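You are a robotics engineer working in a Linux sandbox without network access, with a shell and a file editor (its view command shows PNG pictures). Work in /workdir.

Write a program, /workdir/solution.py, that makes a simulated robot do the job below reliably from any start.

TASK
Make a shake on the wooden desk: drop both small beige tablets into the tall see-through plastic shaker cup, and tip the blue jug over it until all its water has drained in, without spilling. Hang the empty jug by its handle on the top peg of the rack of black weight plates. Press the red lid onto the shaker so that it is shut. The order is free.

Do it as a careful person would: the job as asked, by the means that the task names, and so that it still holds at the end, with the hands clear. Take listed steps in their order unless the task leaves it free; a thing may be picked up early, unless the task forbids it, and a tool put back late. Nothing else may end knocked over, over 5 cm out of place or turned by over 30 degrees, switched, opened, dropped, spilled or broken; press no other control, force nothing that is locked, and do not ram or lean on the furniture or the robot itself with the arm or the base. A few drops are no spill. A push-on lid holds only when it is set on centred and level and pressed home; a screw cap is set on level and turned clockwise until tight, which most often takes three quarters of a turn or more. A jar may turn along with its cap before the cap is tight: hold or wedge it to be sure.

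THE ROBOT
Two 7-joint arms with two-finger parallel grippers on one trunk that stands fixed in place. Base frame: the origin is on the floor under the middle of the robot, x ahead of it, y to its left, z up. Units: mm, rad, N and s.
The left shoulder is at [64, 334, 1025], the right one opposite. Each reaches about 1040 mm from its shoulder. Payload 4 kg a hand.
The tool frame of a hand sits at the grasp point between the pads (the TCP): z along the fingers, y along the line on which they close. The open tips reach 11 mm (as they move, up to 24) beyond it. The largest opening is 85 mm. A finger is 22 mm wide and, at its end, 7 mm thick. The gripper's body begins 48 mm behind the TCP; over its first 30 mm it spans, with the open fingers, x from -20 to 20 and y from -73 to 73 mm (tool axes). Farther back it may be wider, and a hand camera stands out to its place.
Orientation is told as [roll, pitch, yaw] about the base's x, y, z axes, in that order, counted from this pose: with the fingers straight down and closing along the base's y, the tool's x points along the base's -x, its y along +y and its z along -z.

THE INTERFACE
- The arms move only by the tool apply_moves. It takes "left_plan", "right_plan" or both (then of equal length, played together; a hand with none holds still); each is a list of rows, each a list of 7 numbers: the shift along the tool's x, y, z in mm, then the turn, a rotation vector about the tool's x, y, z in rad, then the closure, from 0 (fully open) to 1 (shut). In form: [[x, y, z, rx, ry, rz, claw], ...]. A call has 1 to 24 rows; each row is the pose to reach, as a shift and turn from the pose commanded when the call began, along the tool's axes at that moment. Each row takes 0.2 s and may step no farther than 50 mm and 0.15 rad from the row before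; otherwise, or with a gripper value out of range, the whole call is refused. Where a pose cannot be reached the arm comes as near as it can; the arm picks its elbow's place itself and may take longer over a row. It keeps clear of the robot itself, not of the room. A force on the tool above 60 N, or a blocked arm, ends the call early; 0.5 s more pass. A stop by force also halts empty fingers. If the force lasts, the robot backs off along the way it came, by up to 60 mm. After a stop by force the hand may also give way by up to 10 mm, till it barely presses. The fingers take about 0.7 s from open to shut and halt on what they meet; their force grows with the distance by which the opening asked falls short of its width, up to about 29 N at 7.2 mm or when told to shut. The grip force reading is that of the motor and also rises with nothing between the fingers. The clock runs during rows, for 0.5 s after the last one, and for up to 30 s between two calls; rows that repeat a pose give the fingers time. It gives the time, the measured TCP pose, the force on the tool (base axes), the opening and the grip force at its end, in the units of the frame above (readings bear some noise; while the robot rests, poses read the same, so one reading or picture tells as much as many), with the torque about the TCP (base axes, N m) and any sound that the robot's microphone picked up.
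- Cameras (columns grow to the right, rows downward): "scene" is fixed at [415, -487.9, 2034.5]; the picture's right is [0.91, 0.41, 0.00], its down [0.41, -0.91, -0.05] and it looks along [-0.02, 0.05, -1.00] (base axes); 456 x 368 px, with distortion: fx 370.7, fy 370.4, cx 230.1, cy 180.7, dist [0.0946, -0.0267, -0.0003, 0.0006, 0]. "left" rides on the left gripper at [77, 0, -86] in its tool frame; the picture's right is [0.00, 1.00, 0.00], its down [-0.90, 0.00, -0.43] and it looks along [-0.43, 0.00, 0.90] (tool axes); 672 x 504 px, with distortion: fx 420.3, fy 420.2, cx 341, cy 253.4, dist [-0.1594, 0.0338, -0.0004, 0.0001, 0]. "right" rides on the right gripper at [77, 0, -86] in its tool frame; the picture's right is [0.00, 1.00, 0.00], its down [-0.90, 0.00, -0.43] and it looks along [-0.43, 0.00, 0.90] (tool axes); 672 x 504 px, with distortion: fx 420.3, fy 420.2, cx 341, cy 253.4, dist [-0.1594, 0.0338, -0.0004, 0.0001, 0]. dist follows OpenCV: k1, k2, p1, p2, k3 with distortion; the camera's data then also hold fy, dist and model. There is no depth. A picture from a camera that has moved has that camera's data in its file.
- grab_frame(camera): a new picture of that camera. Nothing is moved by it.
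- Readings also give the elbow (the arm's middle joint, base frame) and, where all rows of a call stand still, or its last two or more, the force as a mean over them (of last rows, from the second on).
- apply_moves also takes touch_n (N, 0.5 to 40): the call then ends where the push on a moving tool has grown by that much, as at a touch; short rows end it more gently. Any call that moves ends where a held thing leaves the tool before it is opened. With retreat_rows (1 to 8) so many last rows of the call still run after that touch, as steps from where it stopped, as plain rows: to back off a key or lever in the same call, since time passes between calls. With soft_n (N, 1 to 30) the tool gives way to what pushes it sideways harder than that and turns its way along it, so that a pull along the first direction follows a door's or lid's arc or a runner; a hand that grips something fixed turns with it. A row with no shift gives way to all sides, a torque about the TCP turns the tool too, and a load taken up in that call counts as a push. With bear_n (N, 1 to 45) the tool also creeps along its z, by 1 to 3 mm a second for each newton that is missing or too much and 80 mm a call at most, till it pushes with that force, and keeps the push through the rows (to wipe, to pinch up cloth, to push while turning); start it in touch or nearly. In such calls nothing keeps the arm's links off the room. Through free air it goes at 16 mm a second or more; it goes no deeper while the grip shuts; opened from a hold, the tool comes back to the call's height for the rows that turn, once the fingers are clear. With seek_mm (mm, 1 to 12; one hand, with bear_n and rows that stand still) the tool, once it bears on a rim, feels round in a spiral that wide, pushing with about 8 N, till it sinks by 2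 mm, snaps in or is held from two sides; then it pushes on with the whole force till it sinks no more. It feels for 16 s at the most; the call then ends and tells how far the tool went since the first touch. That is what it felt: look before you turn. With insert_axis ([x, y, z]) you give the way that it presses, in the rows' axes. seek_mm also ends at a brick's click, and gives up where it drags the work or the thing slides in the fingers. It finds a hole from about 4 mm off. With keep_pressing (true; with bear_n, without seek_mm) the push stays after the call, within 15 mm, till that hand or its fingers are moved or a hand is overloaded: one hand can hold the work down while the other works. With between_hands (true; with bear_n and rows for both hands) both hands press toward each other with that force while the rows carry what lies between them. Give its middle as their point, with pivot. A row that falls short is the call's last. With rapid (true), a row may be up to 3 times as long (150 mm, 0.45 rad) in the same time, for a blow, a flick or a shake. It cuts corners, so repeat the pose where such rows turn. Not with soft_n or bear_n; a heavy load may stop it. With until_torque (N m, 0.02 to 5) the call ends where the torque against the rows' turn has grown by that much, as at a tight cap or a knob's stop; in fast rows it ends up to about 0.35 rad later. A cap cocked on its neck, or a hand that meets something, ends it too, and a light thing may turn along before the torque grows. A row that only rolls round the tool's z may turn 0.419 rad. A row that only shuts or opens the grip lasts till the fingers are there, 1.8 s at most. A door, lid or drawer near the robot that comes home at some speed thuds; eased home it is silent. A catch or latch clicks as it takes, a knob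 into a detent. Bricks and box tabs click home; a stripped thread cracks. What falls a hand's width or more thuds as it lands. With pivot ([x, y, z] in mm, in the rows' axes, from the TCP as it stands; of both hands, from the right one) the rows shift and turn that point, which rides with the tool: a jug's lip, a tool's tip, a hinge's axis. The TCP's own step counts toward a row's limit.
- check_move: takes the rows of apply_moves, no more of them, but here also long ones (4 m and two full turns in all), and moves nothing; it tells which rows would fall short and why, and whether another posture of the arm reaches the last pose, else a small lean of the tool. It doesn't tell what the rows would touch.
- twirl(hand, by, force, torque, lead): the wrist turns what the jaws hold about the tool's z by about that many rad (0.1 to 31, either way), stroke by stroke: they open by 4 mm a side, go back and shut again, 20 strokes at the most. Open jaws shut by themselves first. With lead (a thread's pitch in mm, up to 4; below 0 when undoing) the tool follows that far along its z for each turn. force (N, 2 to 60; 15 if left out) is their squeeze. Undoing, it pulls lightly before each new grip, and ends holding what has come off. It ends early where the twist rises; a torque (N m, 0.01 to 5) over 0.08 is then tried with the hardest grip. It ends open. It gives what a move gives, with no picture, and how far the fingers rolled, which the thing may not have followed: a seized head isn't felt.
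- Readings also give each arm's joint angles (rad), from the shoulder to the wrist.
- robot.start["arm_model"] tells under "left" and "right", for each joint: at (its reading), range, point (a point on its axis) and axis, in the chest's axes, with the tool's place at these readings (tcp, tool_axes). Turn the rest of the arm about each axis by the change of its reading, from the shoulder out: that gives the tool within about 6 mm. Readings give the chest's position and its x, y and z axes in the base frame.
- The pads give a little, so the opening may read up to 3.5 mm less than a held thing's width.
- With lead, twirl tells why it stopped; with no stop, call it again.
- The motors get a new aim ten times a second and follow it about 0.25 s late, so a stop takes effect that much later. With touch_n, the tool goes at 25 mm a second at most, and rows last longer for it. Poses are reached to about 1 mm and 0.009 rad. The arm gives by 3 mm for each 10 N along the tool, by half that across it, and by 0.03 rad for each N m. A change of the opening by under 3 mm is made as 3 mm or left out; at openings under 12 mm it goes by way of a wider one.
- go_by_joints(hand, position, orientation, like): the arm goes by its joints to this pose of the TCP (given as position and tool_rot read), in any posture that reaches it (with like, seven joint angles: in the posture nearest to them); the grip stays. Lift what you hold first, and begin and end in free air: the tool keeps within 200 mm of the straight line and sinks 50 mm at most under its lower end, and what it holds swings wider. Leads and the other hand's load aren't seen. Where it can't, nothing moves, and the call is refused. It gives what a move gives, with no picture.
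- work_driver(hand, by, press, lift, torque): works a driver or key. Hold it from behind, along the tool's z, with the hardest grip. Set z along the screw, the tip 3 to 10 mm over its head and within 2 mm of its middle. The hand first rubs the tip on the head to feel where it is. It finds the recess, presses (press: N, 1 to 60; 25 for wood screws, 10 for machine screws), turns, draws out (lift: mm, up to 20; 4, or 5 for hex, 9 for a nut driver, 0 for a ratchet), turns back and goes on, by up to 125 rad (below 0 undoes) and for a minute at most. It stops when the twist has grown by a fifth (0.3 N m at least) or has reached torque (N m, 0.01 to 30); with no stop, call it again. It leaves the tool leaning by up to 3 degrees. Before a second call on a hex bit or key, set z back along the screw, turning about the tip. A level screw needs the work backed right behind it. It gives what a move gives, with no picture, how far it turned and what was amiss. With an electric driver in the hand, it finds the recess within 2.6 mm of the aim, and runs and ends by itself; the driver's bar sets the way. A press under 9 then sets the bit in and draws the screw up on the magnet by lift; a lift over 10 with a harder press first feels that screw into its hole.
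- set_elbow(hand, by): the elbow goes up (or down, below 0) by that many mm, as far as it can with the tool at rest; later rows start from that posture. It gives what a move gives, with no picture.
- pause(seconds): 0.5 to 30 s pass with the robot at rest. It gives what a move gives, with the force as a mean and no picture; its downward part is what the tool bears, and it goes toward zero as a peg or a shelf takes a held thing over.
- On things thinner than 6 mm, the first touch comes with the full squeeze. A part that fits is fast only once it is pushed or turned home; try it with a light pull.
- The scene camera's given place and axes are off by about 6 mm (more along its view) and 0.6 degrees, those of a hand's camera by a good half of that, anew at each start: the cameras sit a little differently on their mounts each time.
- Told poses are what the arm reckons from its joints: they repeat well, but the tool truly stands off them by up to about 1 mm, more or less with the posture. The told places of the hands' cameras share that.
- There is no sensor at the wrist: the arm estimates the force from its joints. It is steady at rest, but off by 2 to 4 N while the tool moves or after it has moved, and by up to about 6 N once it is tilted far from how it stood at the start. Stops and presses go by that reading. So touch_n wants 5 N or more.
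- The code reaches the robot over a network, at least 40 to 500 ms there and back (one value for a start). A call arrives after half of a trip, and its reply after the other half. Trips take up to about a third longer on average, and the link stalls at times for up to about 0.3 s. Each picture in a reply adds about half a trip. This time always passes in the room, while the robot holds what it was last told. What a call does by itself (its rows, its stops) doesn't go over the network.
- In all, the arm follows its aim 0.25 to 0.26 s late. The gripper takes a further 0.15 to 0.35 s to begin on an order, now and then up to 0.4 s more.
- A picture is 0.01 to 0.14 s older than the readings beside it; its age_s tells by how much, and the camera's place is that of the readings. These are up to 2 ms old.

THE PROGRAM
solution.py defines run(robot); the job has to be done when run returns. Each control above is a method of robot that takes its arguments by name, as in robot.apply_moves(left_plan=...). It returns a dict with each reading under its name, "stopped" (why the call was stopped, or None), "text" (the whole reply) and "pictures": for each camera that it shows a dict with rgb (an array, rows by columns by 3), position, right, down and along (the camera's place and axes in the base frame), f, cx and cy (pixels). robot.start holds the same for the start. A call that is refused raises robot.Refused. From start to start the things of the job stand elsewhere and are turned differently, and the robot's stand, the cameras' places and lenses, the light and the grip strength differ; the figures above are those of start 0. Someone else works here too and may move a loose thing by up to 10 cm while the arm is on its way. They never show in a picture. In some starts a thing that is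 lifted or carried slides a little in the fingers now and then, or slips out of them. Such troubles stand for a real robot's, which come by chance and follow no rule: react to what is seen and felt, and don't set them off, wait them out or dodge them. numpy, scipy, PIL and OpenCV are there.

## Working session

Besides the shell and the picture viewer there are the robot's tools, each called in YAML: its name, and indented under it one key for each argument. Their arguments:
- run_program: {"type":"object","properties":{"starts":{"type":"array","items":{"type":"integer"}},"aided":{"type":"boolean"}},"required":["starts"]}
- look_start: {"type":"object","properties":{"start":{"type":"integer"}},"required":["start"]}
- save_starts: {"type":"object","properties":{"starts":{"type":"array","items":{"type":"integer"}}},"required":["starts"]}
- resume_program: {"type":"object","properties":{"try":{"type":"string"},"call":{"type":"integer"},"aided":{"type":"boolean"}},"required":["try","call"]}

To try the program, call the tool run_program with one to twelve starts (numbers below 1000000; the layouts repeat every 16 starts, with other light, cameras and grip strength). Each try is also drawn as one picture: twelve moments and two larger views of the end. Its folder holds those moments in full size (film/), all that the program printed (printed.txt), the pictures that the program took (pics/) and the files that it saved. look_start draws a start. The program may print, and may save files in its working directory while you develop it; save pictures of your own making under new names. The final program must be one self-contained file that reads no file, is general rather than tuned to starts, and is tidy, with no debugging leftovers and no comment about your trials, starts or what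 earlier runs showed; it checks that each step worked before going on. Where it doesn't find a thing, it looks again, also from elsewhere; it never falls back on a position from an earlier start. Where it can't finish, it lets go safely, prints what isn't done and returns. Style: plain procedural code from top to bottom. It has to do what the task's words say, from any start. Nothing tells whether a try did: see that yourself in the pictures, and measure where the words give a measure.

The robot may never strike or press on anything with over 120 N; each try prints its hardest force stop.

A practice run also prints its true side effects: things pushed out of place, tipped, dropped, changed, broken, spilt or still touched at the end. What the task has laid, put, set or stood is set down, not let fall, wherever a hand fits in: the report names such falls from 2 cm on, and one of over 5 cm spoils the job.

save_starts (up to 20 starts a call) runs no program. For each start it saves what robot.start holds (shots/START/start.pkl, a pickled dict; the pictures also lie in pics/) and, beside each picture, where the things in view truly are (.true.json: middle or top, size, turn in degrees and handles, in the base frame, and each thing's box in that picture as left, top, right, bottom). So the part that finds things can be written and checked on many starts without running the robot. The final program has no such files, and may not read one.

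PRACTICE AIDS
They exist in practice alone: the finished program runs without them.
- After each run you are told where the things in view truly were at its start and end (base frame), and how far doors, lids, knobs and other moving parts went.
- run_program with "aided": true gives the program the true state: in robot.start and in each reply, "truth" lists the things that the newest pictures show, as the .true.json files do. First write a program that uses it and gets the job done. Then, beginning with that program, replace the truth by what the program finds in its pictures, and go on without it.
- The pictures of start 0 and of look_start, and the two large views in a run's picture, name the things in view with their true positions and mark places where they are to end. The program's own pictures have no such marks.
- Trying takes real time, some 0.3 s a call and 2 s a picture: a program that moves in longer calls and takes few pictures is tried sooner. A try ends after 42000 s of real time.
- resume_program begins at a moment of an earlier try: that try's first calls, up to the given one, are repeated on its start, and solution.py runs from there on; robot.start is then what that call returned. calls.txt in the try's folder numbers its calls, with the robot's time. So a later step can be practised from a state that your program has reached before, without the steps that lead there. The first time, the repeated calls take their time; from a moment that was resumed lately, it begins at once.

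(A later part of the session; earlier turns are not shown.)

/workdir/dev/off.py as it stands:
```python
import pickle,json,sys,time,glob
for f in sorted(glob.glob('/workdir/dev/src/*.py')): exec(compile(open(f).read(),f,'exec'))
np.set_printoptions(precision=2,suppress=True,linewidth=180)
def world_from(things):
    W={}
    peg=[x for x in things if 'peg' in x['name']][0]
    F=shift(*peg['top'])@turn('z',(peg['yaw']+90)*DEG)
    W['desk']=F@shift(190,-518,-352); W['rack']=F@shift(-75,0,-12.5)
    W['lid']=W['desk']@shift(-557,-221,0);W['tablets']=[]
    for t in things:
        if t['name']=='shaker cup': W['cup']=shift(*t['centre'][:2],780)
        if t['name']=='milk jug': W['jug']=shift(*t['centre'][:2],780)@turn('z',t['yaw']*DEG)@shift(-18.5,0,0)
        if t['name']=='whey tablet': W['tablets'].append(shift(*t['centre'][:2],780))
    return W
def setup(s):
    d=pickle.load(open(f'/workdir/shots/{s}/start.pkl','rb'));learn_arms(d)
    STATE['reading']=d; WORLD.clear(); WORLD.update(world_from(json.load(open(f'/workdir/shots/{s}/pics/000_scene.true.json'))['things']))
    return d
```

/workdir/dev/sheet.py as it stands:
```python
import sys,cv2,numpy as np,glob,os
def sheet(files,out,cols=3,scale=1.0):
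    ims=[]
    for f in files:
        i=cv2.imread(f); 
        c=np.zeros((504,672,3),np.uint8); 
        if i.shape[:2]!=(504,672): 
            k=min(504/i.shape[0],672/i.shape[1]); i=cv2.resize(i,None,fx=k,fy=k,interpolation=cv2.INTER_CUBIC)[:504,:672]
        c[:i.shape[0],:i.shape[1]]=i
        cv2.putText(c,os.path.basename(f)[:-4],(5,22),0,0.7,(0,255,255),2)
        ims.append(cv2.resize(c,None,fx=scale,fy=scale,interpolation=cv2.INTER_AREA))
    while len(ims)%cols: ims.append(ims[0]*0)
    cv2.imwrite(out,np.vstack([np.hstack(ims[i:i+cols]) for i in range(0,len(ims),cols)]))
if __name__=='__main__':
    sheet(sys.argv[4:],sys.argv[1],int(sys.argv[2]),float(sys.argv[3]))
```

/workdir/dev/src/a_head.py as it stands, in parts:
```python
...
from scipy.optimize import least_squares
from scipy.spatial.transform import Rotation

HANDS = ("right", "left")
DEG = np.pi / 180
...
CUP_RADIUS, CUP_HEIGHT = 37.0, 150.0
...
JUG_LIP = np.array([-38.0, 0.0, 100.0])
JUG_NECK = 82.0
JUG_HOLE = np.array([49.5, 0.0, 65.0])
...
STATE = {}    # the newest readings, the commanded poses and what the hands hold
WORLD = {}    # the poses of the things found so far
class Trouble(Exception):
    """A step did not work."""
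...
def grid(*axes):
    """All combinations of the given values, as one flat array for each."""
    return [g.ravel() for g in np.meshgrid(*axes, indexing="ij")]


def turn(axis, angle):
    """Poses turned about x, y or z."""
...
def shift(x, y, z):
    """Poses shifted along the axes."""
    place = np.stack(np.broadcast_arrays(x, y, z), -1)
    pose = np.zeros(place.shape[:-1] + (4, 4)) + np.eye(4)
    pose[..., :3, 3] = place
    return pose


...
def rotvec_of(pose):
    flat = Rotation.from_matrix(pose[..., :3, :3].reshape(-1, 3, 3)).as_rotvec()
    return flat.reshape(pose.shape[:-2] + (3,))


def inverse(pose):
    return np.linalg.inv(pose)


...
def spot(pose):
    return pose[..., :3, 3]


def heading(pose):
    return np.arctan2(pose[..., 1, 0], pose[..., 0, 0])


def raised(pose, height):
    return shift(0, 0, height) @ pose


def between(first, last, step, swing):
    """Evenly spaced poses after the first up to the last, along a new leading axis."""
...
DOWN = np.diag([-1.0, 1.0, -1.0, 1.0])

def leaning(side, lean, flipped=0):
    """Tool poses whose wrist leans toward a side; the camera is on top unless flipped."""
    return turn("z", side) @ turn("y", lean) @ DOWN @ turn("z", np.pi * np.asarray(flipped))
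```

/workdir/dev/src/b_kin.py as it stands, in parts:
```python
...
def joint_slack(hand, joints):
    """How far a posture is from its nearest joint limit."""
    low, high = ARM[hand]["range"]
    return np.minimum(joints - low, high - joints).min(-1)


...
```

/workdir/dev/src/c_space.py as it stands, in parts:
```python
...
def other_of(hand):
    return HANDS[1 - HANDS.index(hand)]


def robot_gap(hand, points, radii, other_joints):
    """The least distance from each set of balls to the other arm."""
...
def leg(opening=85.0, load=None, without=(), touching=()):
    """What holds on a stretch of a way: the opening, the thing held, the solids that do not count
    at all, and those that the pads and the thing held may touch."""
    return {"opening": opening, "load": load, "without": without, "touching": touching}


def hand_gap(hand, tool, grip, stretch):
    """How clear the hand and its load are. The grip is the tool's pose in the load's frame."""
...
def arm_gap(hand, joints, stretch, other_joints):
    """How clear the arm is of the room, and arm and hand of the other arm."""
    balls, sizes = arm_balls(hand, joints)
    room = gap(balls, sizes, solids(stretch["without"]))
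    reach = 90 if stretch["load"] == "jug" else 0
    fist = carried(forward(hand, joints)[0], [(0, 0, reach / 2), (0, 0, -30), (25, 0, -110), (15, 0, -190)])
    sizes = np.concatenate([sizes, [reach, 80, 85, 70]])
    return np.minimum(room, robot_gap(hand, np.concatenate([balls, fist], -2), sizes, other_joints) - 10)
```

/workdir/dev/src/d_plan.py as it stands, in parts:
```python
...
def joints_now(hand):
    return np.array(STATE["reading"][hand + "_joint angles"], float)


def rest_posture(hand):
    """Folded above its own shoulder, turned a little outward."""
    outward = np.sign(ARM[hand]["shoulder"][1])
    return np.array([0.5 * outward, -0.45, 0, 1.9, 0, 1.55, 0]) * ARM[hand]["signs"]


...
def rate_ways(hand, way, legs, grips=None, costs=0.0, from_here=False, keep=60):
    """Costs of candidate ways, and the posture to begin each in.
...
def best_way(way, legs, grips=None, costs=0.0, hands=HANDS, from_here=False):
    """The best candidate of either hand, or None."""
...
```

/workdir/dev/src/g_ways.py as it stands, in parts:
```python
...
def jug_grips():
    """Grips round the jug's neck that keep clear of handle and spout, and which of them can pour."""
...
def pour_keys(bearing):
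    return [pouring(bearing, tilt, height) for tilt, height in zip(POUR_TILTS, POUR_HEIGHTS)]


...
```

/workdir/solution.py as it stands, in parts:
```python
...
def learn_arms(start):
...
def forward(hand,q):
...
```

```bash
cd /workdir/dev; cat > o2.py <<'E'
exec(open('off.py').read())
def desc(g):
    b=-g[:3,2]; return f"side{np.degrees(np.arctan2(b[1],b[0])):4.0f} lean{np.degrees(np.arccos(b[2])):3.0f} cam{'H' if g[0,0]>0 else 'S'}"
setup(0);G,C,P=jug_grips();G=G[P]
print('hand gap vs cup per key')
W=dict(WORLD);WORLD.clear();WORLD['cup']=W['cup']
for g in G:
    if g[1,2]>1e-6: continue
    print(desc(g),np.array([hand_gap('left',(k@g)[None],g[None],leg(61))[0] for k in pour_keys(0.)]).round(), np.array([hand_gap('left',(k@g)[None],g[None],leg(61,'jug'))[0] for k in pour_keys(0.)]).round())
tabs=[]
for s in (0,5,12):
    setup(s)
    for h in HANDS: STATE['reading'][h+'_joint angles']=rest_posture(h)
    gi,b=grid(range(len(G)),np.arange(-180,180,30)*DEG+heading(WORLD['desk']))
    way=[k@G[gi] for k in pour_keys(b)];legs=[leg(61,'jug',['jug'],['cup'])]*len(way)
    tabs.append(rate_ways('right',way,legs,G[gi],keep=9999)[0].reshape(len(G),-1))
for i,g in enumerate(G): print(desc(g),' | '.join(''.join(f'{x:2.0f}' if np.isfinite(x) else ' .' for x in t[i]) for t in tabs))
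E
python3 o2.py
```

```text
hand gap vs cup per key
side-180 lean  0 camS [31. 20. 10.  8.  6. -4. -8.] [-11.  -2.   5.   7.   6.  -4.  -8.]
side-180 lean  0 camH [31. 20. 10.  8.  6. -4. -8.] [-11.  -2.   5.   7.   6.  -4.  -8.]
side-180 lean  0 camS [ 35.  29.  22.  20.  19.   9. -14.] [-11.  -2.   5.   7.  11.   9. -14.]
side-180 lean  0 camH [35. 29. 22. 20. 19. 13. -1.] [-11.  -2.   5.   7.  11.  13.  -1.]
side-180 lean  0 camS [ 42.  39.  34.  29.  21.   6. -19.] [-11.  -2.   5.   7.  11.   6. -19.]
side-180 lean  0 camH [42. 39. 34. 33. 23. 11.  1.] [-11.  -2.   5.   7.  11.  11.   1.]
side  -0 lean 15 camS [42. 38. 32. 31. 36. 28.  9.] [-11.  -2.   5.   7.  11.  14.   9.]
side  -0 lean 15 camH [42. 38. 32. 31. 36. 30. 20.] [-11.  -2.   5.   7.  11.  14.  16.]
side  -0 lean 30 camS [43. 38. 31. 29. 34. 40. 34.] [-11.  -2.   5.   7.  11.  14.  16.]
side  -0 lean 30 camH [43. 38. 31. 29. 34. 40. 36.] [-11.  -2.   5.   7.  11.  14.  16.]
side  -0 lean 45 camS [43. 38. 31. 28. 33. 39. 42.] [-11.  -2.   5.   7.  11.  14.  16.]
side  -0 lean 45 camH [43. 38. 31. 28. 33. 39. 42.] [-11.  -2.   5.   7.  11.  14.  16.]
side-180 lean  0 camS [ 35.  29.  22.  20.  19.   9. -14.] [-11.  -2.   5.   7.  11.   9. -14.]
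side-180 lean  0 camH [35. 29. 22. 20. 19. 13. -1.] [-11.  -2.   5.   7.  11.  13.  -1.]
side  20 lean 15 camS [35. 28. 20. 18. 23. 23. 10.] [-11.  -2.   5.   7.  11.  14.  10.]
side  20 lean 15 camH [35. 28. 20. 18. 23. 23. 14.] [-11.  -2.   5.   7.  11.  14.  14.]
side  20 lean 30 camS [36. 28. 19. 16. 21. 28. 24.] [-11.  -2.   5.   7.  11.  14.  16.]
side  20 lean 30 camH [36. 28. 19. 16. 21. 28. 24.] [-11.  -2.   5.   7.  11.  14.  16.]
side  20 lean 45 camS [35. 29. 19. 15. 20. 26. 32.] [-11.  -2.   5.   7.  11.  14.  16.]
side  20 lean 45 camH [35. 29. 19. 15. 20. 26. 32.] [-11.  -2.   5.   7.  11.  14.  16.]
side-180 lean  0 camS [31. 20. 10.  8.  6. -4. -8.] [-11.  -2.   5.   7.   6.  -4.  -8.]
side-180 lean  0 camH [31. 20. 10.  8.  6. -4. -8.] [-11.  -2.   5.   7.   6.  -4.  -8.]
side  40 lean 15 camS [31. 21.  9.  6. 12.  7. -1.] [-11.  -2.   5.   6.  11.   7.  -1.]
side  40 lean 15 camH [31. 21.  9.  6. 12.  7. -1.] [-11.  -2.   5.   6.  11.   7.  -1.]
side  40 lean 30 camS [31. 21.  9.  5. 10. 15.  8.] [-11.  -2.   5.   5.  10.  14.   8.]
side  40 lean 30 camH [31. 21.  9.  5. 10. 15.  8.] [-11.  -2.   5.   5.  10.  14.   8.]
side  40 lean 45 camS [31. 21. 10.  5. 10. 17. 17.] [-11.  -2.   5.   5.  10.  14.  16.]
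side  40 lean 45 camH [31. 21. 10.  5. 10. 17. 17.] [-11.  -2.   5.   5.  10.  14.  16.]
side-180 lean  0 camS  . . . . . . . . . . . . |  . . . . . . . . . . . . |  . . . . . . . . . . . .
side-180 lean  0 camH  . . . . . . . . . . . . |  . . . . . . . . . . . . |  . . . . . . . . . . . .
side -40 lean 15 camS  . . . . . . . . . . . . |  . . . . . . . . . . . . |  . . . . . . . . . . . .
side -40 lean 15 camH  . . . . . . . . . . . . |  . . . . . . . . . . . . |  . . . . . . . . . . . .
side -40 lean 30 camS  2 2 3 . . . . . . . . . |  . . 2 . . . . . . . . . |  . . 2 2 . . . . . . . .
side -40 lean 30 camH  2 2 4 . . . . . . . . . |  . . 2 . . . . . . . . . |  . . 2 2 . . . . . . . .
side -40 lean 45 camS  2 1 5 . . . . . . . . . |  . . 2 . . . . . . . . . |  . 1 1 1 . . . . . . . .
side -40 lean 45 camH  2 1 5 . . . . . . . . . |  . . 2 . . . . . . . . . |  . 1 1 1 . . . . . . . .
side-180 lean  0 camS  . . . . . . . . . . . . |  . . . . . . . . . . . . |  . . . . . . . . . . . .
side-180 lean  0 camH  . . . . . . . . . . . . |  . . . . . . . . . . . . |  . . . . . . . . . . . .
side -20 lean 15 camS  . 2 2 . . . . . . . . . |  . . . . . . . . . . . . |  . . 2 2 . . . . . . . .
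side -20 lean 15 camH  . 1 1 . . . . . . . . . |  . . . . . . . . . . . . |  . . 1 2 . . . . . . . .
side -20 lean 30 camS  2 0 1 . . 7 2 . . . . . |  . . 3 . . . . . . . . . |  . . 0 . . . . . . . . .
side -20 lean 30 camH  2 0 1 . . 7 2 . . . . . |  . . 3 . . . . . . . . . |  . . 0 . . . . . . . . .
side -20 lean 45 camS  1 1 1 . . . 3 . . . . . |  . . . . . . . . . . . . |  . . 0 . . . . . . . . .
side -20 lean 45 camH  1 0 1 . . . 3 . . . . . |  . . . . . . . . . . . . |  . . 0 . . . . . . . . .
side-180 lean  0 camS  . . . . . . . . . . . . |  . . . . . . . . . . . . |  . . . . . . . . . . . .
side-180 lean  0 camH  . . . . . . . . . . . . |  . . . . . . . . . . . . |  . . . . . . . . . . . .
side  -0 lean 15 camS  . 2 2 7 . . . . . . . . |  . . . . . . . . . . . . |  . . 2 5 . . . . . . . .
side  -0 lean 15 camH  . 1 1 6 . . . . . . . . |  . . . . . . . . . . . . |  . . 1 4 . . . . . . . .
side  -0 lean 30 camS  . 1 1 . . . 2 2 . . . . |  . . . . . . . . . . . . |  . . 2 . . . . . . . . .
side  -0 lean 30 camH  . 0 0 . . . 4 2 . . . . |  . . . . . . . . . . . . |  . . 2 . . . . . . . . .
side  -0 lean 45 camS  . 1 1 6 . . 1 1 5 . . . |  . . . . . . . . . . . . |  . . 5 . . . . . . . . .
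side  -0 lean 45 camH  . 0 1 . . . 1 0 5 . . . |  . . . . . . . . . . . . |  . . 5 . . . . . . . . .
side-180 lean  0 camS  . . . . . . . . . . . . |  . . . . . . . . . . . . |  . . . . . . . . . . . .
side-180 lean  0 camH  . . . . . . . . . . . . |  . . . . . . . . . . . . |  . . . . . . . . . . . .
side  20 lean 15 camS  . 2 2 4 . . . . . . . . |  . . . . . . . . . . . . |  . . 7 . . . . . . . . .
side  20 lean 15 camH  . 1 1 3 . . . . . . . . |  . . . . . . . . . . . . |  . . 6 . . . . . . . . .
side  20 lean 30 camS  . 1 1 2 . . 3 2 . . . . |  . . . . . . . . . . . . |  . . . . . . . 3 . . . .
side  20 lean 30 camH  . 0 0 2 . . . 3 . . . . |  . . . . . . . . . . . . |  . . . . . . . 3 . . . .
side  20 lean 45 camS  . 1 2 . . . 3 1 . . . . |  . . . . . . . . . . . . |  . . . . . . . 4 . . . .
side  20 lean 45 camH  . 1 2 . . . 3 0 . . . . |  . . . . . . . . . . . . |  . . . . . . . 4 . . . .
side-180 lean  0 camS  . . . . . . . . . . . . |  . . . . . . . . . . . . |  . . . . . . . . . . . .
side-180 lean  0 camH  . . . . . . . . . . . . |  . . . . . . . . . . . . |  . . . . . . . . . . . .
side  40 lean 15 camS  . . . . . . . . . . . . |  . . . . . . . . . . . . |  . . . . . . . . . . . .
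side  40 lean 15 camH  . . . . . . . . . . . . |  . . . . . . . . . . . . |  . . . . . . . . . . . .
side  40 lean 30 camS  . 4 3 4 . . . . . . . . |  . . . . . . . 3 . . . . |  . . . . . . 6 . . . . .
side  40 lean 30 camH  . 4 2 2 . . . . . . . . |  . . . . . . . 3 . . . . |  . . . . . . 6 . . . . .
side  40 lean 45 camS  . . . . . . . 1 3 . . . |  . . . . . . . 1 . . . . |  . . . . . . . 1 2 . . .
side  40 lean 45 camH  . . . . . . . 4 3 . . . |  . . . . . . . 1 . . . . |  . . . . . . . 2 3 . . .
```

```bash
cd /workdir/dev; cat > o3.py <<'E'
import numpy as np
# exact clearance between jug profile (spout side) and the cup's near rim/wall
z=np.array([0,3,20,30,38,46,60,70,78,84,92,100.]);r=np.array([24,27.5,34,37,37.7,37,33.5,31,30,31,34,38.])
Z=np.linspace(0,100,200);R=np.interp(Z,z,r)
for t,e,h in [(10,40,50),(22,16,58),(22,14,62),(25,14,55),(32,12,46),(35,12,40),(45,12,26),(60,12,16),(80,12,13),(100,10,13),(122,6,13)]:
    a=np.radians(t);H=(R-38)*np.cos(a)+(Z-100)*np.sin(a)-e;V=-(R-38)*np.sin(a)+(Z-100)*np.cos(a)+h
    d=np.hypot(np.maximum(np.abs(H)-37,0),np.maximum(V,0));print(t,e,h,d.min().round(1))
E
python3 o3.py
python3 - <<'E'
import re
p='/workdir/dev/src/a_head.py';s=open(p).read()
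s=s.replace('''def leaning(side, lean, flipped=0):
    """Tool poses whose wrist leans toward a side; the camera is on top unless flipped."""
    return turn("z", side) @ turn("y", lean) @ DOWN @ turn("z", np.pi * np.asarray(flipped))
''','''def leaning(side, lean):
    """Tool poses that point down while the wrist leans toward a side, with the camera on top."""
    return turn("z", side) @ turn("y", lean) @ DOWN
''')
s=s.replace("from scipy.spatial.transform","from scipy.sparse.csgraph import dijkstra\nfrom scipy.spatial.transform")
open(p,'w').write(s)
p='/workdir/dev/src/c_space.py';s=open(p).read()
s=s.replace('''    sizes = np.concatenate([sizes, [reach, 80, 85, 70]])
    return np.minimum(room, robot_gap(hand, np.concatenate([balls, fist], -2), sizes, other_joints) - 10)
''','''    own = np.linalg.norm(fist[..., :3, None, :] - balls[..., None, :4, :], axis=-1).min((-1, -2)) - 140
    sizes = np.concatenate([sizes, [reach, 80, 85, 70]])
    other = robot_gap(hand, np.concatenate([balls, fist], -2), sizes, other_joints) - 10
    return np.minimum(np.minimum(room, own), other)
''').replace('"""How clear the arm is of the room, and arm and hand of the other arm."""','"""How clear the arm is of the room, of its own hand and of the other arm."""')
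open(p,'w').write(s)
E
cat > src/e_move.py <<'E'
# ---------------------------------------------------------------- moving

def tool_now(hand):
    reading = STATE["reading"]
    pose = shift(*reading[hand + "_position"])
    pose[:3, :3] = Rotation.from_euler("xyz", reading[hand + "_tool_rot"]).as_matrix()
    return pose @ DOWN


def opening_now(hand):
    return STATE["reading"][hand + "_opening"]


def note(reading, hand, aim):
    """Keep a reply, and the pose that the hand is now commanded to."""
    STATE["reading"] = reading
    miss = inverse(aim) @ tool_now(hand)
    arrived = not reading["stopped"] and np.linalg.norm(spot(miss)) < 4 and np.linalg.norm(rotvec_of(miss)) < 0.04
    STATE["aim"][hand] = aim if arrived else tool_now(hand)
    return arrived


def send(robot, hand, poses, **options):
    """One call with a row for each pose. Tells whether the last one was reached."""
    change = inverse(STATE["aim"][hand]) @ poses
    closure = np.full((len(poses), 1), STATE["closure"][hand])
    rows = np.hstack([spot(change), rotvec_of(change), closure]).round(5).tolist()
    return note(robot.apply_moves(**{hand + "_plan": rows}, **options), hand, poses[-1])


def glide(robot, hand, keys, step=25.0, swing=0.08, **options):
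    """Straight stretches through key poses, each call eased in and out. Tells whether it got there."""
    fine, last = [], STATE["aim"][hand]
    for key in keys:
        fine += list(between(last, key, step / 8, swing / 8))
        last = key
    fine = np.array([STATE["aim"][hand]] + fine)
    for part in np.array_split(np.arange(1, len(fine)), int(np.ceil((len(fine) - 1) / 160))):
        count = int(np.ceil(len(part) / 8)) + 3
        pace = np.minimum(np.minimum(np.arange(count) + 1, count - np.arange(count)), 3)
        rows = part[0] - 1 + np.round(np.cumsum(pace) / pace.sum() * len(part)).astype(int)
        if not send(robot, hand, fine[rows], **options):
            return False
    return True


def move(robot, hand, keys, step=25.0, swing=0.08, **options):
    if not glide(robot, hand, keys, step, swing, **options):
        raise Trouble(f"the {hand} hand stopped short: {STATE['reading']['stopped'] or 'out of reach'}")


def fingers(robot, hand, opening):
    STATE["closure"][hand] = float(np.clip(1 - opening / 85, 0, 1))
    send(robot, hand, np.array([STATE["aim"][hand]] * 2))


def route(hand, goal):
    """Postures that lead clear of everything from the present one to the goal."""
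    held = STATE["held"].get(hand)
    stretch = leg(max(opening_now(hand), 20), held and held["name"])
    grip = held["grip"] if held else np.eye(4)
    other = joints_now(other_of(hand))

    def room(joints):
        return np.minimum(hand_gap(hand, forward(hand, joints)[0], grip, stretch),
                          arm_gap(hand, joints, stretch, other))

    ends = np.array([joints_now(hand), goal])
    chance = np.random.default_rng(STATE["routes"])
    STATE["routes"] += 1
    for margin, spread in ((35, 0.35), (25, 0.7), (10, 1.0)):
        anchors = np.vstack([ends, rest_posture(hand)])
        nodes = chance.dirichlet([0.5, 0.5, 0.25], 700) @ anchors + chance.normal(0, spread, (700, 7)) * chance.random(
            (700, 1))
        nodes = nodes[joint_slack(hand, nodes) > 0.1]
        nodes = np.vstack([ends, nodes[room(nodes) > margin][:300]])
        allowed = np.minimum(room(nodes) - 2, margin)
        lengths = np.abs(nodes[:, None] - nodes).max(-1) + 0.3 * np.linalg.norm(nodes[:, None] - nodes, axis=-1) + 0.4
        checked = set()
        for _ in range(400):
            before = dijkstra(lengths, indices=0, return_predecessors=True)[1]
            if before[1] < 0:
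                break
            chain = [1]
            while chain[0] != 0:
                chain.insert(0, before[chain[0]])
            fresh = [pair for pair in zip(chain, chain[1:]) if pair not in checked]
            if not fresh:
                return nodes[chain[1:]]
            for i, j in fresh:
                span = np.abs(nodes[j] - nodes[i]).max()
                share = np.linspace(0, 1, int(span / 0.03) + 3)
                needed = np.minimum(margin, np.minimum(allowed[i] + 80 * span * share,
                                                       allowed[j] + 80 * span * (1 - share)))
                checked.add((i, j))
                if (room(nodes[i] + share[:, None] * (nodes[j] - nodes[i])) < needed).any():
                    lengths[i, j] = lengths[j, i] = 0
    raise Trouble(f"no free route for the {hand} arm")


def hop(robot, hand, joints):
    tool = forward(hand, joints)[0]
    angles = Rotation.from_matrix((tool @ DOWN)[:3, :3]).as_euler("xyz")
    reading = robot.go_by_joints(hand=hand, position=spot(tool).tolist(), orientation=angles.tolist(),
                                 like=joints.tolist())
    if not note(reading, hand, tool):
        raise Trouble(f"the {hand} arm stopped on its way: {reading['stopped']}")


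def travel(robot, hand, goal):
    """Go to a posture through free air, in hops so short that the arm keeps to the route."""
    for attempt in range(4):
        try:
            for node in route(hand, goal) if np.abs(goal - joints_now(hand)).max() > 0.01 else []:
                first = joints_now(hand)
                count = int(np.abs((node - first) * [1, 1, 1, 1, 0.8, 1, 0.3]).max() * (1 + attempt)) + 1
                for k in range(1, count + 1):
                    hop(robot, hand, first + (node - first) * k / count)
            return
        except robot.Refused:
            continue
    raise Trouble(f"the {hand} arm found no way")


def rest(robot, hand):
    if np.abs(joints_now(hand) - rest_posture(hand)).max() > 0.25:
        travel(robot, hand, rest_posture(hand))


def begin(robot, plan):
    """Bring the other arm to rest and this one to the start of a planned way."""
    rest(robot, other_of(plan["hand"]))
    travel(robot, plan["hand"], plan["posture"])


E
cat > src/g_ways.py <<'E'
# ---------------------------------------------------------------- ways for the jug

BACK_OFF = shift(0, 0, -85)
# Tilt, the lip's distance from the shaker's axis, and its height over the rim.
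POUR_STAGES = [(10, 45, 55), (23, 15, 62), (34, 12, 43), (45, 12, 27), (60, 12, 17), (80, 12, 14), (100, 10, 14),
               (122, 6, 14)]
HANG_TILT = 64 * DEG


def jug_grips():
    """Grips round the jug's neck that keep clear of handle and spout, their costs, and which can pour."""
    side, lean = grid(np.arange(-40, 320, 20), [0, 15, 30, 45, 60])
    over_handle = (np.abs(side) <= 40) & (lean <= 45)
    usable = over_handle | (np.abs(side - 180) <= 40)
    grips = shift(0, 0, JUG_NECK) @ leaning(side * DEG, lean * DEG) @ shift(0, 0, -2)
    costs = 0.6 * (np.sin(side * DEG) / np.sin(40 * DEG)) ** 2 + 1.0 * (lean / 60) ** 2
    return grips[usable], costs[usable], (over_handle & (lean > 0))[usable]


def pick_way(thing, grips, opening, name):
    """From the pose where the camera has a last look to the grip."""
    return ([thing @ grips @ BACK_OFF, thing @ grips],
            [leg(opening, without=[name]), leg(opening, without=[name], touching=["desk"])])


def carry_keys(start, swing, goal):
    """An upright thing's poses: straight to the goal's height, then over to it while it turns by a swing."""
    level = raised(start, spot(goal)[..., 2] - spot(start)[..., 2])
    halfway = shift(*np.moveaxis((spot(level) + spot(goal)) / 2, -1, 0)) @ turn("z", heading(start) + swing / 2)
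    return [level, halfway, goal]


def pour_keys(bearing):
    """The jug's poses while it tips over the shaker, with its handle toward a bearing."""
    over_cup = shift(*spot(WORLD["cup"])) @ turn("z", bearing)
    return [over_cup @ shift(out, 0, CUP_HEIGHT + height) @ turn("y", -tilt * DEG) @ shift(*-JUG_LIP)
            for tilt, out, height in POUR_STAGES]


def pour_way(jug, grips, swing):
    """From the upright jug to the end of pouring."""
    bearing = heading(jug) + swing
    ready = shift(*spot(WORLD["cup"])) @ turn("z", bearing) @ shift(105, 0, CUP_HEIGHT - 55)
    keys = carry_keys(jug, swing, ready) + pour_keys(bearing)
    legs = [leg(61, "jug", ["jug"], ["desk", "tablet"])] + [leg(61, "jug", ["jug"])] * 2
    legs += [leg(61, "jug", ["jug"], ["cup"])] * len(POUR_STAGES)
    return [key @ grips for key in keys], legs


def hanging(side, tilt, skew, depth):
    """The jug's pose with its handle's hole on the peg's axis and its mouth to one side."""
    return (WORLD["rack"] @ shift(depth, 0, 0) @ turn("z", side * np.pi / 2 + skew) @ turn("y", -tilt)
            @ shift(*-JUG_HOLE))


def hang_way(grips, side, tilt, skew):
    """Onto the peg, and the open hand's way back from the hanging jug."""
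    hung = hanging(side, tilt, skew, 30) @ grips
    way = [hanging(side, tilt, skew, -45) @ grips, hung, raised(hung, -5), raised(hung, -5) @ BACK_OFF]
    legs = [leg(61, "jug", ["jug"])] + [leg(61, "jug", ["jug"], ["peg"])] * 2 + [leg(82, without=["jug"])]
    return way, legs


def hang_choices():
    side, tilt, skew = grid([-1, 1], HANG_TILT + np.array([-12, 0, 12]) * DEG, np.array([-10, 0, 10]) * DEG)
    return side, tilt, skew, np.abs(tilt - HANG_TILT) * 4 + np.abs(skew) * 8


E
cat > t1.py <<'E'
import time
def world_from(things):
    W={}
    peg=[x for x in things if 'peg' in x['name']][0]
    F=shift(*peg['top'])@turn('z',(peg['yaw']+90)*DEG)
    W['desk']=F@shift(190,-518,-352); W['rack']=F@shift(-75,0,-12.5)
    W['lid']=W['desk']@shift(-557,-221,0);W['tablets']=[]
    for t in things:
        if t['name']=='shaker cup': W['cup']=shift(*t['centre'][:2],780)
        if t['name']=='milk jug': W['jug']=shift(*t['centre'][:2],780)@turn('z',t['yaw']*DEG)@shift(-18.5,0,0)
        if t['name']=='whey tablet': W['tablets'].append(shift(*t['centre'][:2],780))
    return W
def say(tag,h):
    r=STATE['reading'];print(tag,r['time_s'],r['stopped'],'open',r[h+'_opening'],r[h+'_grip_force'],'F',r[h+'_force'],r[h+'_moment'],'q',r[h+'_joint angles'],'err',(spot(tool_now(h))-spot(STATE['aim'][h])).round(1),[l for l in r['text'].split('\n') if 'sound' in l or 'hear' in l])
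def snap(robot,*cams):
    for c in cams:
        g=robot.grab_frame(camera=c)
    print('   truth',[(t['name'],t['centre'],t['yaw'],t['tilt']) for t in g.get('truth',[]) if t['name'] in('milk jug','shaker cup')])
def run(robot):
    np.set_printoptions(precision=2,suppress=True,linewidth=200)
    STATE.update(reading=robot.start,held={},routes=0);learn_arms(robot.start)
    STATE.update(aim={h:tool_now(h) for h in HANDS},closure={h:0.0 for h in HANDS})
    WORLD.update(world_from(robot.start['truth']))
    rest(robot,'left');say('rest','left')
    G,C,P=jug_grips()
    gi,sw=grid(np.flatnonzero(P),np.arange(-240,241,15)*DEG)
    w1,l1=pick_way(WORLD['jug'],G[gi],85,'jug');w2,l2=pour_way(WORLD['jug'],G[gi],sw)
    plan=best_way(w1+w2,l1+l2,G[gi],C[gi]);h=plan['hand'];g=G[gi[plan['index']]];W=plan['way']
    print(plan['cost'],g,np.degrees(sw[plan['index']]),plan['posture'])
    begin(robot,plan);say('pre',h);snap(robot,h)
    move(robot,h,[W[1]],12);say('at',h);snap(robot,h)
    fingers(robot,h,0);say('grip',h);snap(robot,h)
    STATE['held'][h]={'name':'jug','grip':g};del WORLD['jug']
    move(robot,h,W[2:3],10,0.05);say('lift',h);snap(robot,h)
    move(robot,h,W[3:5],15,0.07);say('ready',h);snap(robot,h,'scene')
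    for k in range(5,len(W)):
        move(robot,h,[W[k]],10,0.03);say(f'pour{k}',h);snap(robot,h)
    robot.pause(seconds=3);snap(robot,h,'scene')
    move(robot,h,[W[-2],W[-3],W[-4],raised(W[-4],60)],15,0.08);say('back',h);snap(robot,h)
    side,tilt,skew,hc=hang_choices();way,legs=hang_way(g,side,tilt,skew)
    plan=best_way(way,legs,g,hc,[h]);i=plan['index'];print(plan['cost'],side[i],tilt[i],skew[i]);W=plan['way']
    begin(robot,plan);say('prehang',h);snap(robot,h,'scene')
    glide(robot,h,[W[1]],4,touch_n=6);say('threaded',h);snap(robot,h)
    glide(robot,h,[raised(W[1],-12)],0.8,touch_n=5);say('lowered',h);snap(robot,h)
    fingers(robot,h,85);say('open',h);snap(robot,h)
    move(robot,h,[STATE['aim'][h]@BACK_OFF],10);say('off',h);snap(robot,h)
    robot.pause(seconds=5);snap(robot,h,'scene')
E
cat src/*.py t1.py > ../solution.py
```

```text
10 40 50 13.4
22 16 58 2.6
22 14 62 2.6
25 14 55 2.9
32 12 46 4.5
35 12 40 5.0
45 12 26 6.0
60 12 16 8.2
80 12 13 13.0
100 10 13 13.0
122 6 13 13.0
```

run_program:
  starts: [3]
  aided: true

```text
start 3: the program ran to its end; ended at 116 s after 53 calls; force stops 0; side effects: milk jug broken; picture: runs/006_start3/film.png
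truly, at the start (base frame, mm): whey tablet middle [365.0, -723.0, 788.0], turned 64.0 degrees; shaker top [219.0, -648.0, 788.0], turned -67.0 degrees; whey tablet middle [567.0, -738.0, 788.0], turned -144.0 degrees; milk jug middle [462.0, -668.0, 830.0], turned 121.0 degrees; shaker cup middle [219.0, -648.0, 855.0], turned -67.0 degrees; plate tree top peg top [585.0, -70.0, 1132.0], turned -90.0 degrees; weight plate middle [627.0, -70.0, 1117.0], turned -90.0 degrees; weight plate middle [653.0, -70.0, 1117.0], turned -90.0 degrees; weight plate middle [618.0, -70.0, 897.0], turned -90.0 degrees; weight plate middle [650.0, -70.0, 897.0], turned -90.0 degrees
truly, at the end (base frame, mm): whey tablet middle [365.0, -723.0, 788.0], turned 64.0 degrees; shaker top [219.0, -648.0, 788.0], turned -68.0 degrees; whey tablet middle [567.0, -738.0, 788.0], turned -144.0 degrees; milk jug middle [119494.0, 9587.0, -59963.0], turned -95.0 degrees; shaker cup middle [219.0, -648.0, 855.0], turned -68.0 degrees; plate tree top peg top [585.0, -70.0, 1132.0], turned -90.0 degrees; weight plate middle [627.0, -70.0, 1117.0], turned -90.0 degrees; weight plate middle [653.0, -70.0, 1117.0], turned -90.0 degrees; weight plate middle [618.0, -70.0, 897.0], turned -90.0 degrees; weight plate middle [650.0, -70.0, 897.0], turned -90.0 degrees
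truly, parts that move: spray booth lamp switch slides from 0 (shut) to 16 (open) mm: 0 at the start, 0 to 0 on the way, 0 at the end; spray booth fan switch slides from 0 (shut) to 16 (open) mm: 0 at the start, 0 to 0 on the way, 0 at the end; coin counter zero button slides from 0 (shut) to 2 (open) mm: -0 at the start, -0 to -0 on the way, -0 at the end
 1005.0], 40.0, 85), ('shaker cup', [219.0, -648.0, 855.0], -68.0, 0)]
pour12 68.4 None open 62.4 20.0 F [2.6, -0.2, -6.5] [0.33, -0.52, 0.15] q [-1.979, 0.866, -0.298, 1.723, -0.731, 1.644, -0.857] err [-0.1 -0.2  0.1] []
   truth [('milk jug', [244.0, -639.0, 1019.0], -171.0, 107), ('shaker cup', [219.0, -648.0, 855.0], -68.0, 0)]
   truth [('milk jug', [244.0, -639.0, 1019.0], -171.0, 107), ('shaker cup', [219.0, -648.0, 855.0], -68.0, 0)]
back 79.3 None open 62.4 19.6 F [0.5, -1.1, -3.1] [0.27, -0.1, -0.22] q [-1.34, 0.316, -0.134, 1.599, -0.269, 1.459, -1.81] err [ 0.   0.1 -0.1] []
   truth [('milk jug', [302.0, -622.0, 1024.0], 19.0, 46), ('shaker cup', [219.0, -648.0, 855.0], -68.0, 0)]
2.9611988775746942 -1 1.117010721276371 0.17453292519943295
prehang 94.8 None open 61.5 23.0 F [1.2, -0.2, -2.5] [0.25, -0.09, -0.13] q [1.227, 0.475, 0.552, 1.26, 0.192, 1.447, 0.789] err [-0.1 -0.2 -0.1] []
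   truth [('milk jug', [469.0, -76.0, 1077.0], -77.0, 48), ('shaker cup', [219.0, -648.0, 855.0], -68.0, 0)]
threaded 99.3 stopped in row 12 (right hand): the force on the tool changed by as much as was asked; the commanded pose now lies on the row's line, as far along as the tool got open 61.5 23.0 F [0.0, -0.7, -3.1] [0.17, -0.13, -0.21] q [1.166, 0.531, 0.572, 1.173, 0.152, 1.457, 0.859] err [0. 0. 0.] []
   truth [('milk jug', [500.0, -76.0, 1077.0], -77.0, 48), ('shaker cup', [219.0, -648.0, 855.0], -68.0, 0)]
lowered 102.2 stopped in row 6 (right hand): the force on the tool changed by as much as was asked; the commanded pose now lies on the row's line, as far along as the tool got open 61.5 23.1 F [0.1, 0.4, -2.0] [0.0, -0.13, -0.15] q [1.166, 0.532, 0.574, 1.173, 0.155, 1.457, 0.853] err [0. 0. 0.] []
   truth [('milk jug', [500.0, -76.0, 1077.0], -77.0, 48), ('shaker cup', [219.0, -648.0, 855.0], -68.0, 0)]
open 104.5 None open 85.2 0.0 F [0.6, -0.4, -0.6] [-0.03, -0.13, 0.03] q [1.166, 0.532, 0.572, 1.173, 0.155, 1.457, 0.855] err [-0.2  0.  -0.5] ['heard: crash, thud']
   truth [('milk jug', [119494.0, 9587.0, -59963.0], -95.0, 65), ('shaker cup', [219.0, -648.0, 855.0], -68.0, 0)]
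off 108.4 None open 85.2 0.0 F [1.2, -0.8, -0.1] [0.16, -0.21, -0.06] q [1.178, 0.543, 0.555, 0.895, 0.161, 1.73, 0.869] err [-0.2 -0.4 -0.6] []
   truth [('milk jug', [119494.0, 9587.0, -59963.0], -95.0, 65), ('shaker cup', [219.0, -648.0, 855.0], -68.0, 0)]
   truth [('milk jug', [119494.0, 9587.0, -59963.0], -95.0, 65), ('shaker cup', [219.0, -648.0, 855.0], -68.0, 0)]
```

```bash
cd /workdir; head -44 runs/006_start3/printed.txt | cut -c1-260; python3 dev/sheet.py /tmp/a.png 5 0.6 $(ls runs/006_start3/pics/*.png | grep -v 000_ | head -20)
```

```text
rest 8.7 None open 85.2 0.0 F [-0.6, 1.7, -0.5] [-0.11, -0.28, -0.1] q [-0.48, -0.449, 0.012, 1.899, 0.003, 1.552, -0.01] err [0.2 0.3 0.4] []
2.1998174693428325 [[-0.66  0.34 -0.66  1.33]
 [ 0.24  0.94  0.24 -0.48]
 [ 0.71  0.   -0.71 83.41]
 [ 0.    0.    0.    1.  ]] -105.00000000000001 [-0.44  0.49 -0.3   2.07  1.39  0.87 -2.29]
pre 15.6 None open 85.2 0.1 F [-1.1, -0.4, 0.3] [0.46, -0.3, 0.08] q [-0.428, 0.485, -0.281, 2.065, 1.381, 0.86, -2.288] err [-0.6 -0.   0.2] []
   truth [('milk jug', [462.0, -668.0, 830.0], 121.0, 0), ('shaker cup', [219.0, -648.0, 855.0], -67.0, 0)]
at 19.4 None open 85.2 0.0 F [-0.9, 0.6, 0.7] [0.04, -0.33, 0.31] q [-0.494, 0.654, -0.19, 2.023, 1.614, 0.757, -2.436] err [-0.2  0.5 -0.4] []
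   truth [('milk jug', [462.0, -668.0, 830.0], 121.0, 0), ('shaker cup', [219.0, -648.0, 855.0], -67.0, 0)]
grip 22.4 None open 63.9 23.9 F [-0.6, 1.1, 0.5] [-0.07, -0.33, 0.25] q [-0.494, 0.653, -0.19, 2.023, 1.616, 0.756, -2.438] err [ 0.   0.4 -0.2] []
   truth [('milk jug', [462.0, -668.0, 830.0], 121.0, 0), ('shaker cup', [219.0, -648.0, 855.0], -67.0, 0)]
lift 26.6 None open 63.9 24.0 F [-0.1, 0.7, -3.0] [-0.02, -0.24, -0.13] q [-0.557, 0.456, -0.267, 1.939, 1.311, 0.805, -2.039] err [-0.4 -0.5  0.3] []
   truth [('milk jug', [461.0, -669.0, 925.0], 121.0, 0), ('shaker cup', [219.0, -648.0, 855.0], -67.0, 0)]
ready 35.9 None open 63.9 23.7 F [-0.8, 1.3, -2.8] [0.21, -0.34, 0.1] q [-0.579, 0.768, -0.017, 1.302, 0.36, 1.784, -2.71] err [-0.1 -0.3 -0.2] []
   truth [('milk jug', [337.0, -614.0, 925.0], 16.0, 0), ('shaker cup', [219.0, -648.0, 855.0], -67.0, 0)]
pour5 39.9 None open 63.9 23.8 F [-1.5, 0.2, -3.9] [0.33, -0.29, -0.29] q [-0.679, 0.632, -0.042, 1.395, 0.304, 1.681, -2.604] err [ 0.2  0.4 -0.6] []
   truth [('milk jug', [324.0, -617.0, 945.0], 16.0, 10), ('shaker cup', [219.0, -648.0, 855.0], -67.0, 0)]
pour6 43.6 None open 62.4 20.5 F [-1.1, 0.2, -3.0] [0.11, -0.16, -0.01] q [-0.84, 0.476, -0.059, 1.503, 0.209, 1.552, -2.421] err [-0.2 -0.   0.4] []
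   truth [('milk jug', [300.0, -623.0, 960.0], 18.0, 10), ('shaker cup', [218.0, -648.0, 855.0], -67.0, 1)]
pour7 47.1 None open 62.4 19.3 F [-0.6, -0.2, -5.3] [0.21, 0.08, -0.02] q [-0.995, 0.426, -0.113, 1.576, 0.099, 1.435, -2.276] err [ 0.1 -0.3  0.5] []
   truth [('milk jug', [302.0, -622.0, 955.0], 18.0, 20), ('shaker cup', [218.0, -648.0, 855.0], -68.0, 0)]
pour8 50.6 None open 62.4 20.2 F [1.4, -0.7, -2.2] [0.08, 0.11, -0.18] q [-1.134, 0.393, -0.127, 1.646, -0.044, 1.337, -2.084] err [ 0.3 -0.2  0.1] []
   truth [('milk jug', [304.0, -622.0, 953.0], 18.0, 31), ('shaker cup', [218.0, -648.0, 855.0], -68.0, 0)]
pour9 54.6 None open 62.4 20.5 F [1.1, -0.9, -3.7] [0.26, 0.12, 0.05] q [-1.34, 0.379, -0.147, 1.716, -0.26, 1.286, -1.777] err [0.1 0.4 0. ] []
   truth [('milk jug', [303.0, -622.0, 964.0], 19.0, 45), ('shaker cup', [218.0, -648.0, 855.0], -68.0, 0)]
pour10 59.0 None open 62.4 20.5 F [1.6, 1.0, -4.6] [0.28, 0.11, -0.25] q [-1.62, 0.454, -0.197, 1.756, -0.504, 1.353, -1.391] err [ 0.5 -0.2 -0.2] []
   truth [('milk jug', [293.0, -625.0, 985.0], 20.0, 66), ('shaker cup', [219.0, -648.0, 855.0], -68.0, 0)]
pour11 63.7 None open 62.4 19.7 F [1.8, -0.3, -5.4] [0.05, -0.02, -0.07] q [-1.819, 0.609, -0.227, 1.763, -0.658, 1.485, -1.082] err [ 0.4  0.1 -0.1] []
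   truth [('milk jug', [273.0, -630.0, 1005.0], 40.0, 85), ('shaker cup', [219.0, -648.0, 855.0], -68.0, 0)]
pour12 68.4 None open 62.4 20.0 F [2.6, -0.2, -6.5] [0.33, -0.52, 0.15] q [-1.979, 0.866, -0.298, 1.723, -0.731, 1.644, -0.857] err [-0.1 -0.2  0.1] []
   truth [('milk jug', [244.0, -639.0, 1019.0], -171.0, 107), ('shaker cup', [219.0, -648.0, 855.0], -68.0, 0)]
   truth [('milk jug', [244.0, -639.0, 1019.0], -171.0, 107), ('shaker cup', [219.0, -648.0, 855.0], -68.0, 0)]
back 79.3 None open 62.4 19.6 F [0.5, -1.1, -3.1] [0.27, -0.1, -0.22] q [-1.34, 0.316, -0.134, 1.599, -0.269, 1.459, -1.81] err [ 0.   0.1 -0.1] []
   truth [('milk jug', [302.0, -622.0, 1024.0], 19.0, 46), ('shaker cup', [219.0, -648.0, 855.0], -68.0, 0)]
2.9611988775746942 -1 1.117010721276371 0.17453292519943295
prehang 94.8 None open 61.5 23.0 F [1.2, -0.2, -2.5] [0.25, -0.09, -0.13] q [1.227, 0.475, 0.552, 1.26, 0.192, 1.447, 0.789] err [-0.1 -0.2 -0.1] []
   truth [('milk jug', [469.0, -76.0, 1077.0], -77.0, 48), ('shaker cup', [219.0, -648.0, 855.0], -68.0, 0)]
threaded 99.3 stopped in row 12 (right hand): the force on the tool changed by as much as was asked; the commanded pose now lies on the row's line, as far along as the tool got open 61.5 23.0 F [0.0, -0.7, -3.1] [0.17, -0.13, -0.21] q [1.166, 0.531, 0.572, 1.1
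   truth [('milk jug', [500.0, -76.0, 1077.0], -77.0, 48), ('shaker cup', [219.0, -648.0, 855.0], -68.0, 0)]
lowered 102.2 stopped in row 6 (right hand): the force on the tool changed by as much as was asked; the commanded pose now lies on the row's line, as far along as the tool got open 61.5 23.1 F [0.1, 0.4, -2.0] [0.0, -0.13, -0.15] q [1.166, 0.532, 0.574, 1.173,
   truth [('milk jug', [500.0, -76.0, 1077.0], -77.0, 48), ('shaker cup', [219.0, -648.0, 855.0], -68.0, 0)]
open 104.5 None open 85.2 0.0 F [0.6, -0.4, -0.6] [-0.03, -0.13, 0.03] q [1.166, 0.532, 0.572, 1.173, 0.155, 1.457, 0.855] err [-0.2  0.  -0.5] ['heard: crash, thud']
   truth [('milk jug', [119494.0, 9587.0, -59963.0], -95.0, 65), ('shaker cup', [219.0, -648.0, 855.0], -68.0, 0)]
off 108.4 None open 85.2 0.0 F [1.2, -0.8, -0.1] [0.16, -0.21, -0.06] q [1.178, 0.543, 0.555, 0.895, 0.161, 1.73, 0.869] err [-0.2 -0.4 -0.6] []
```

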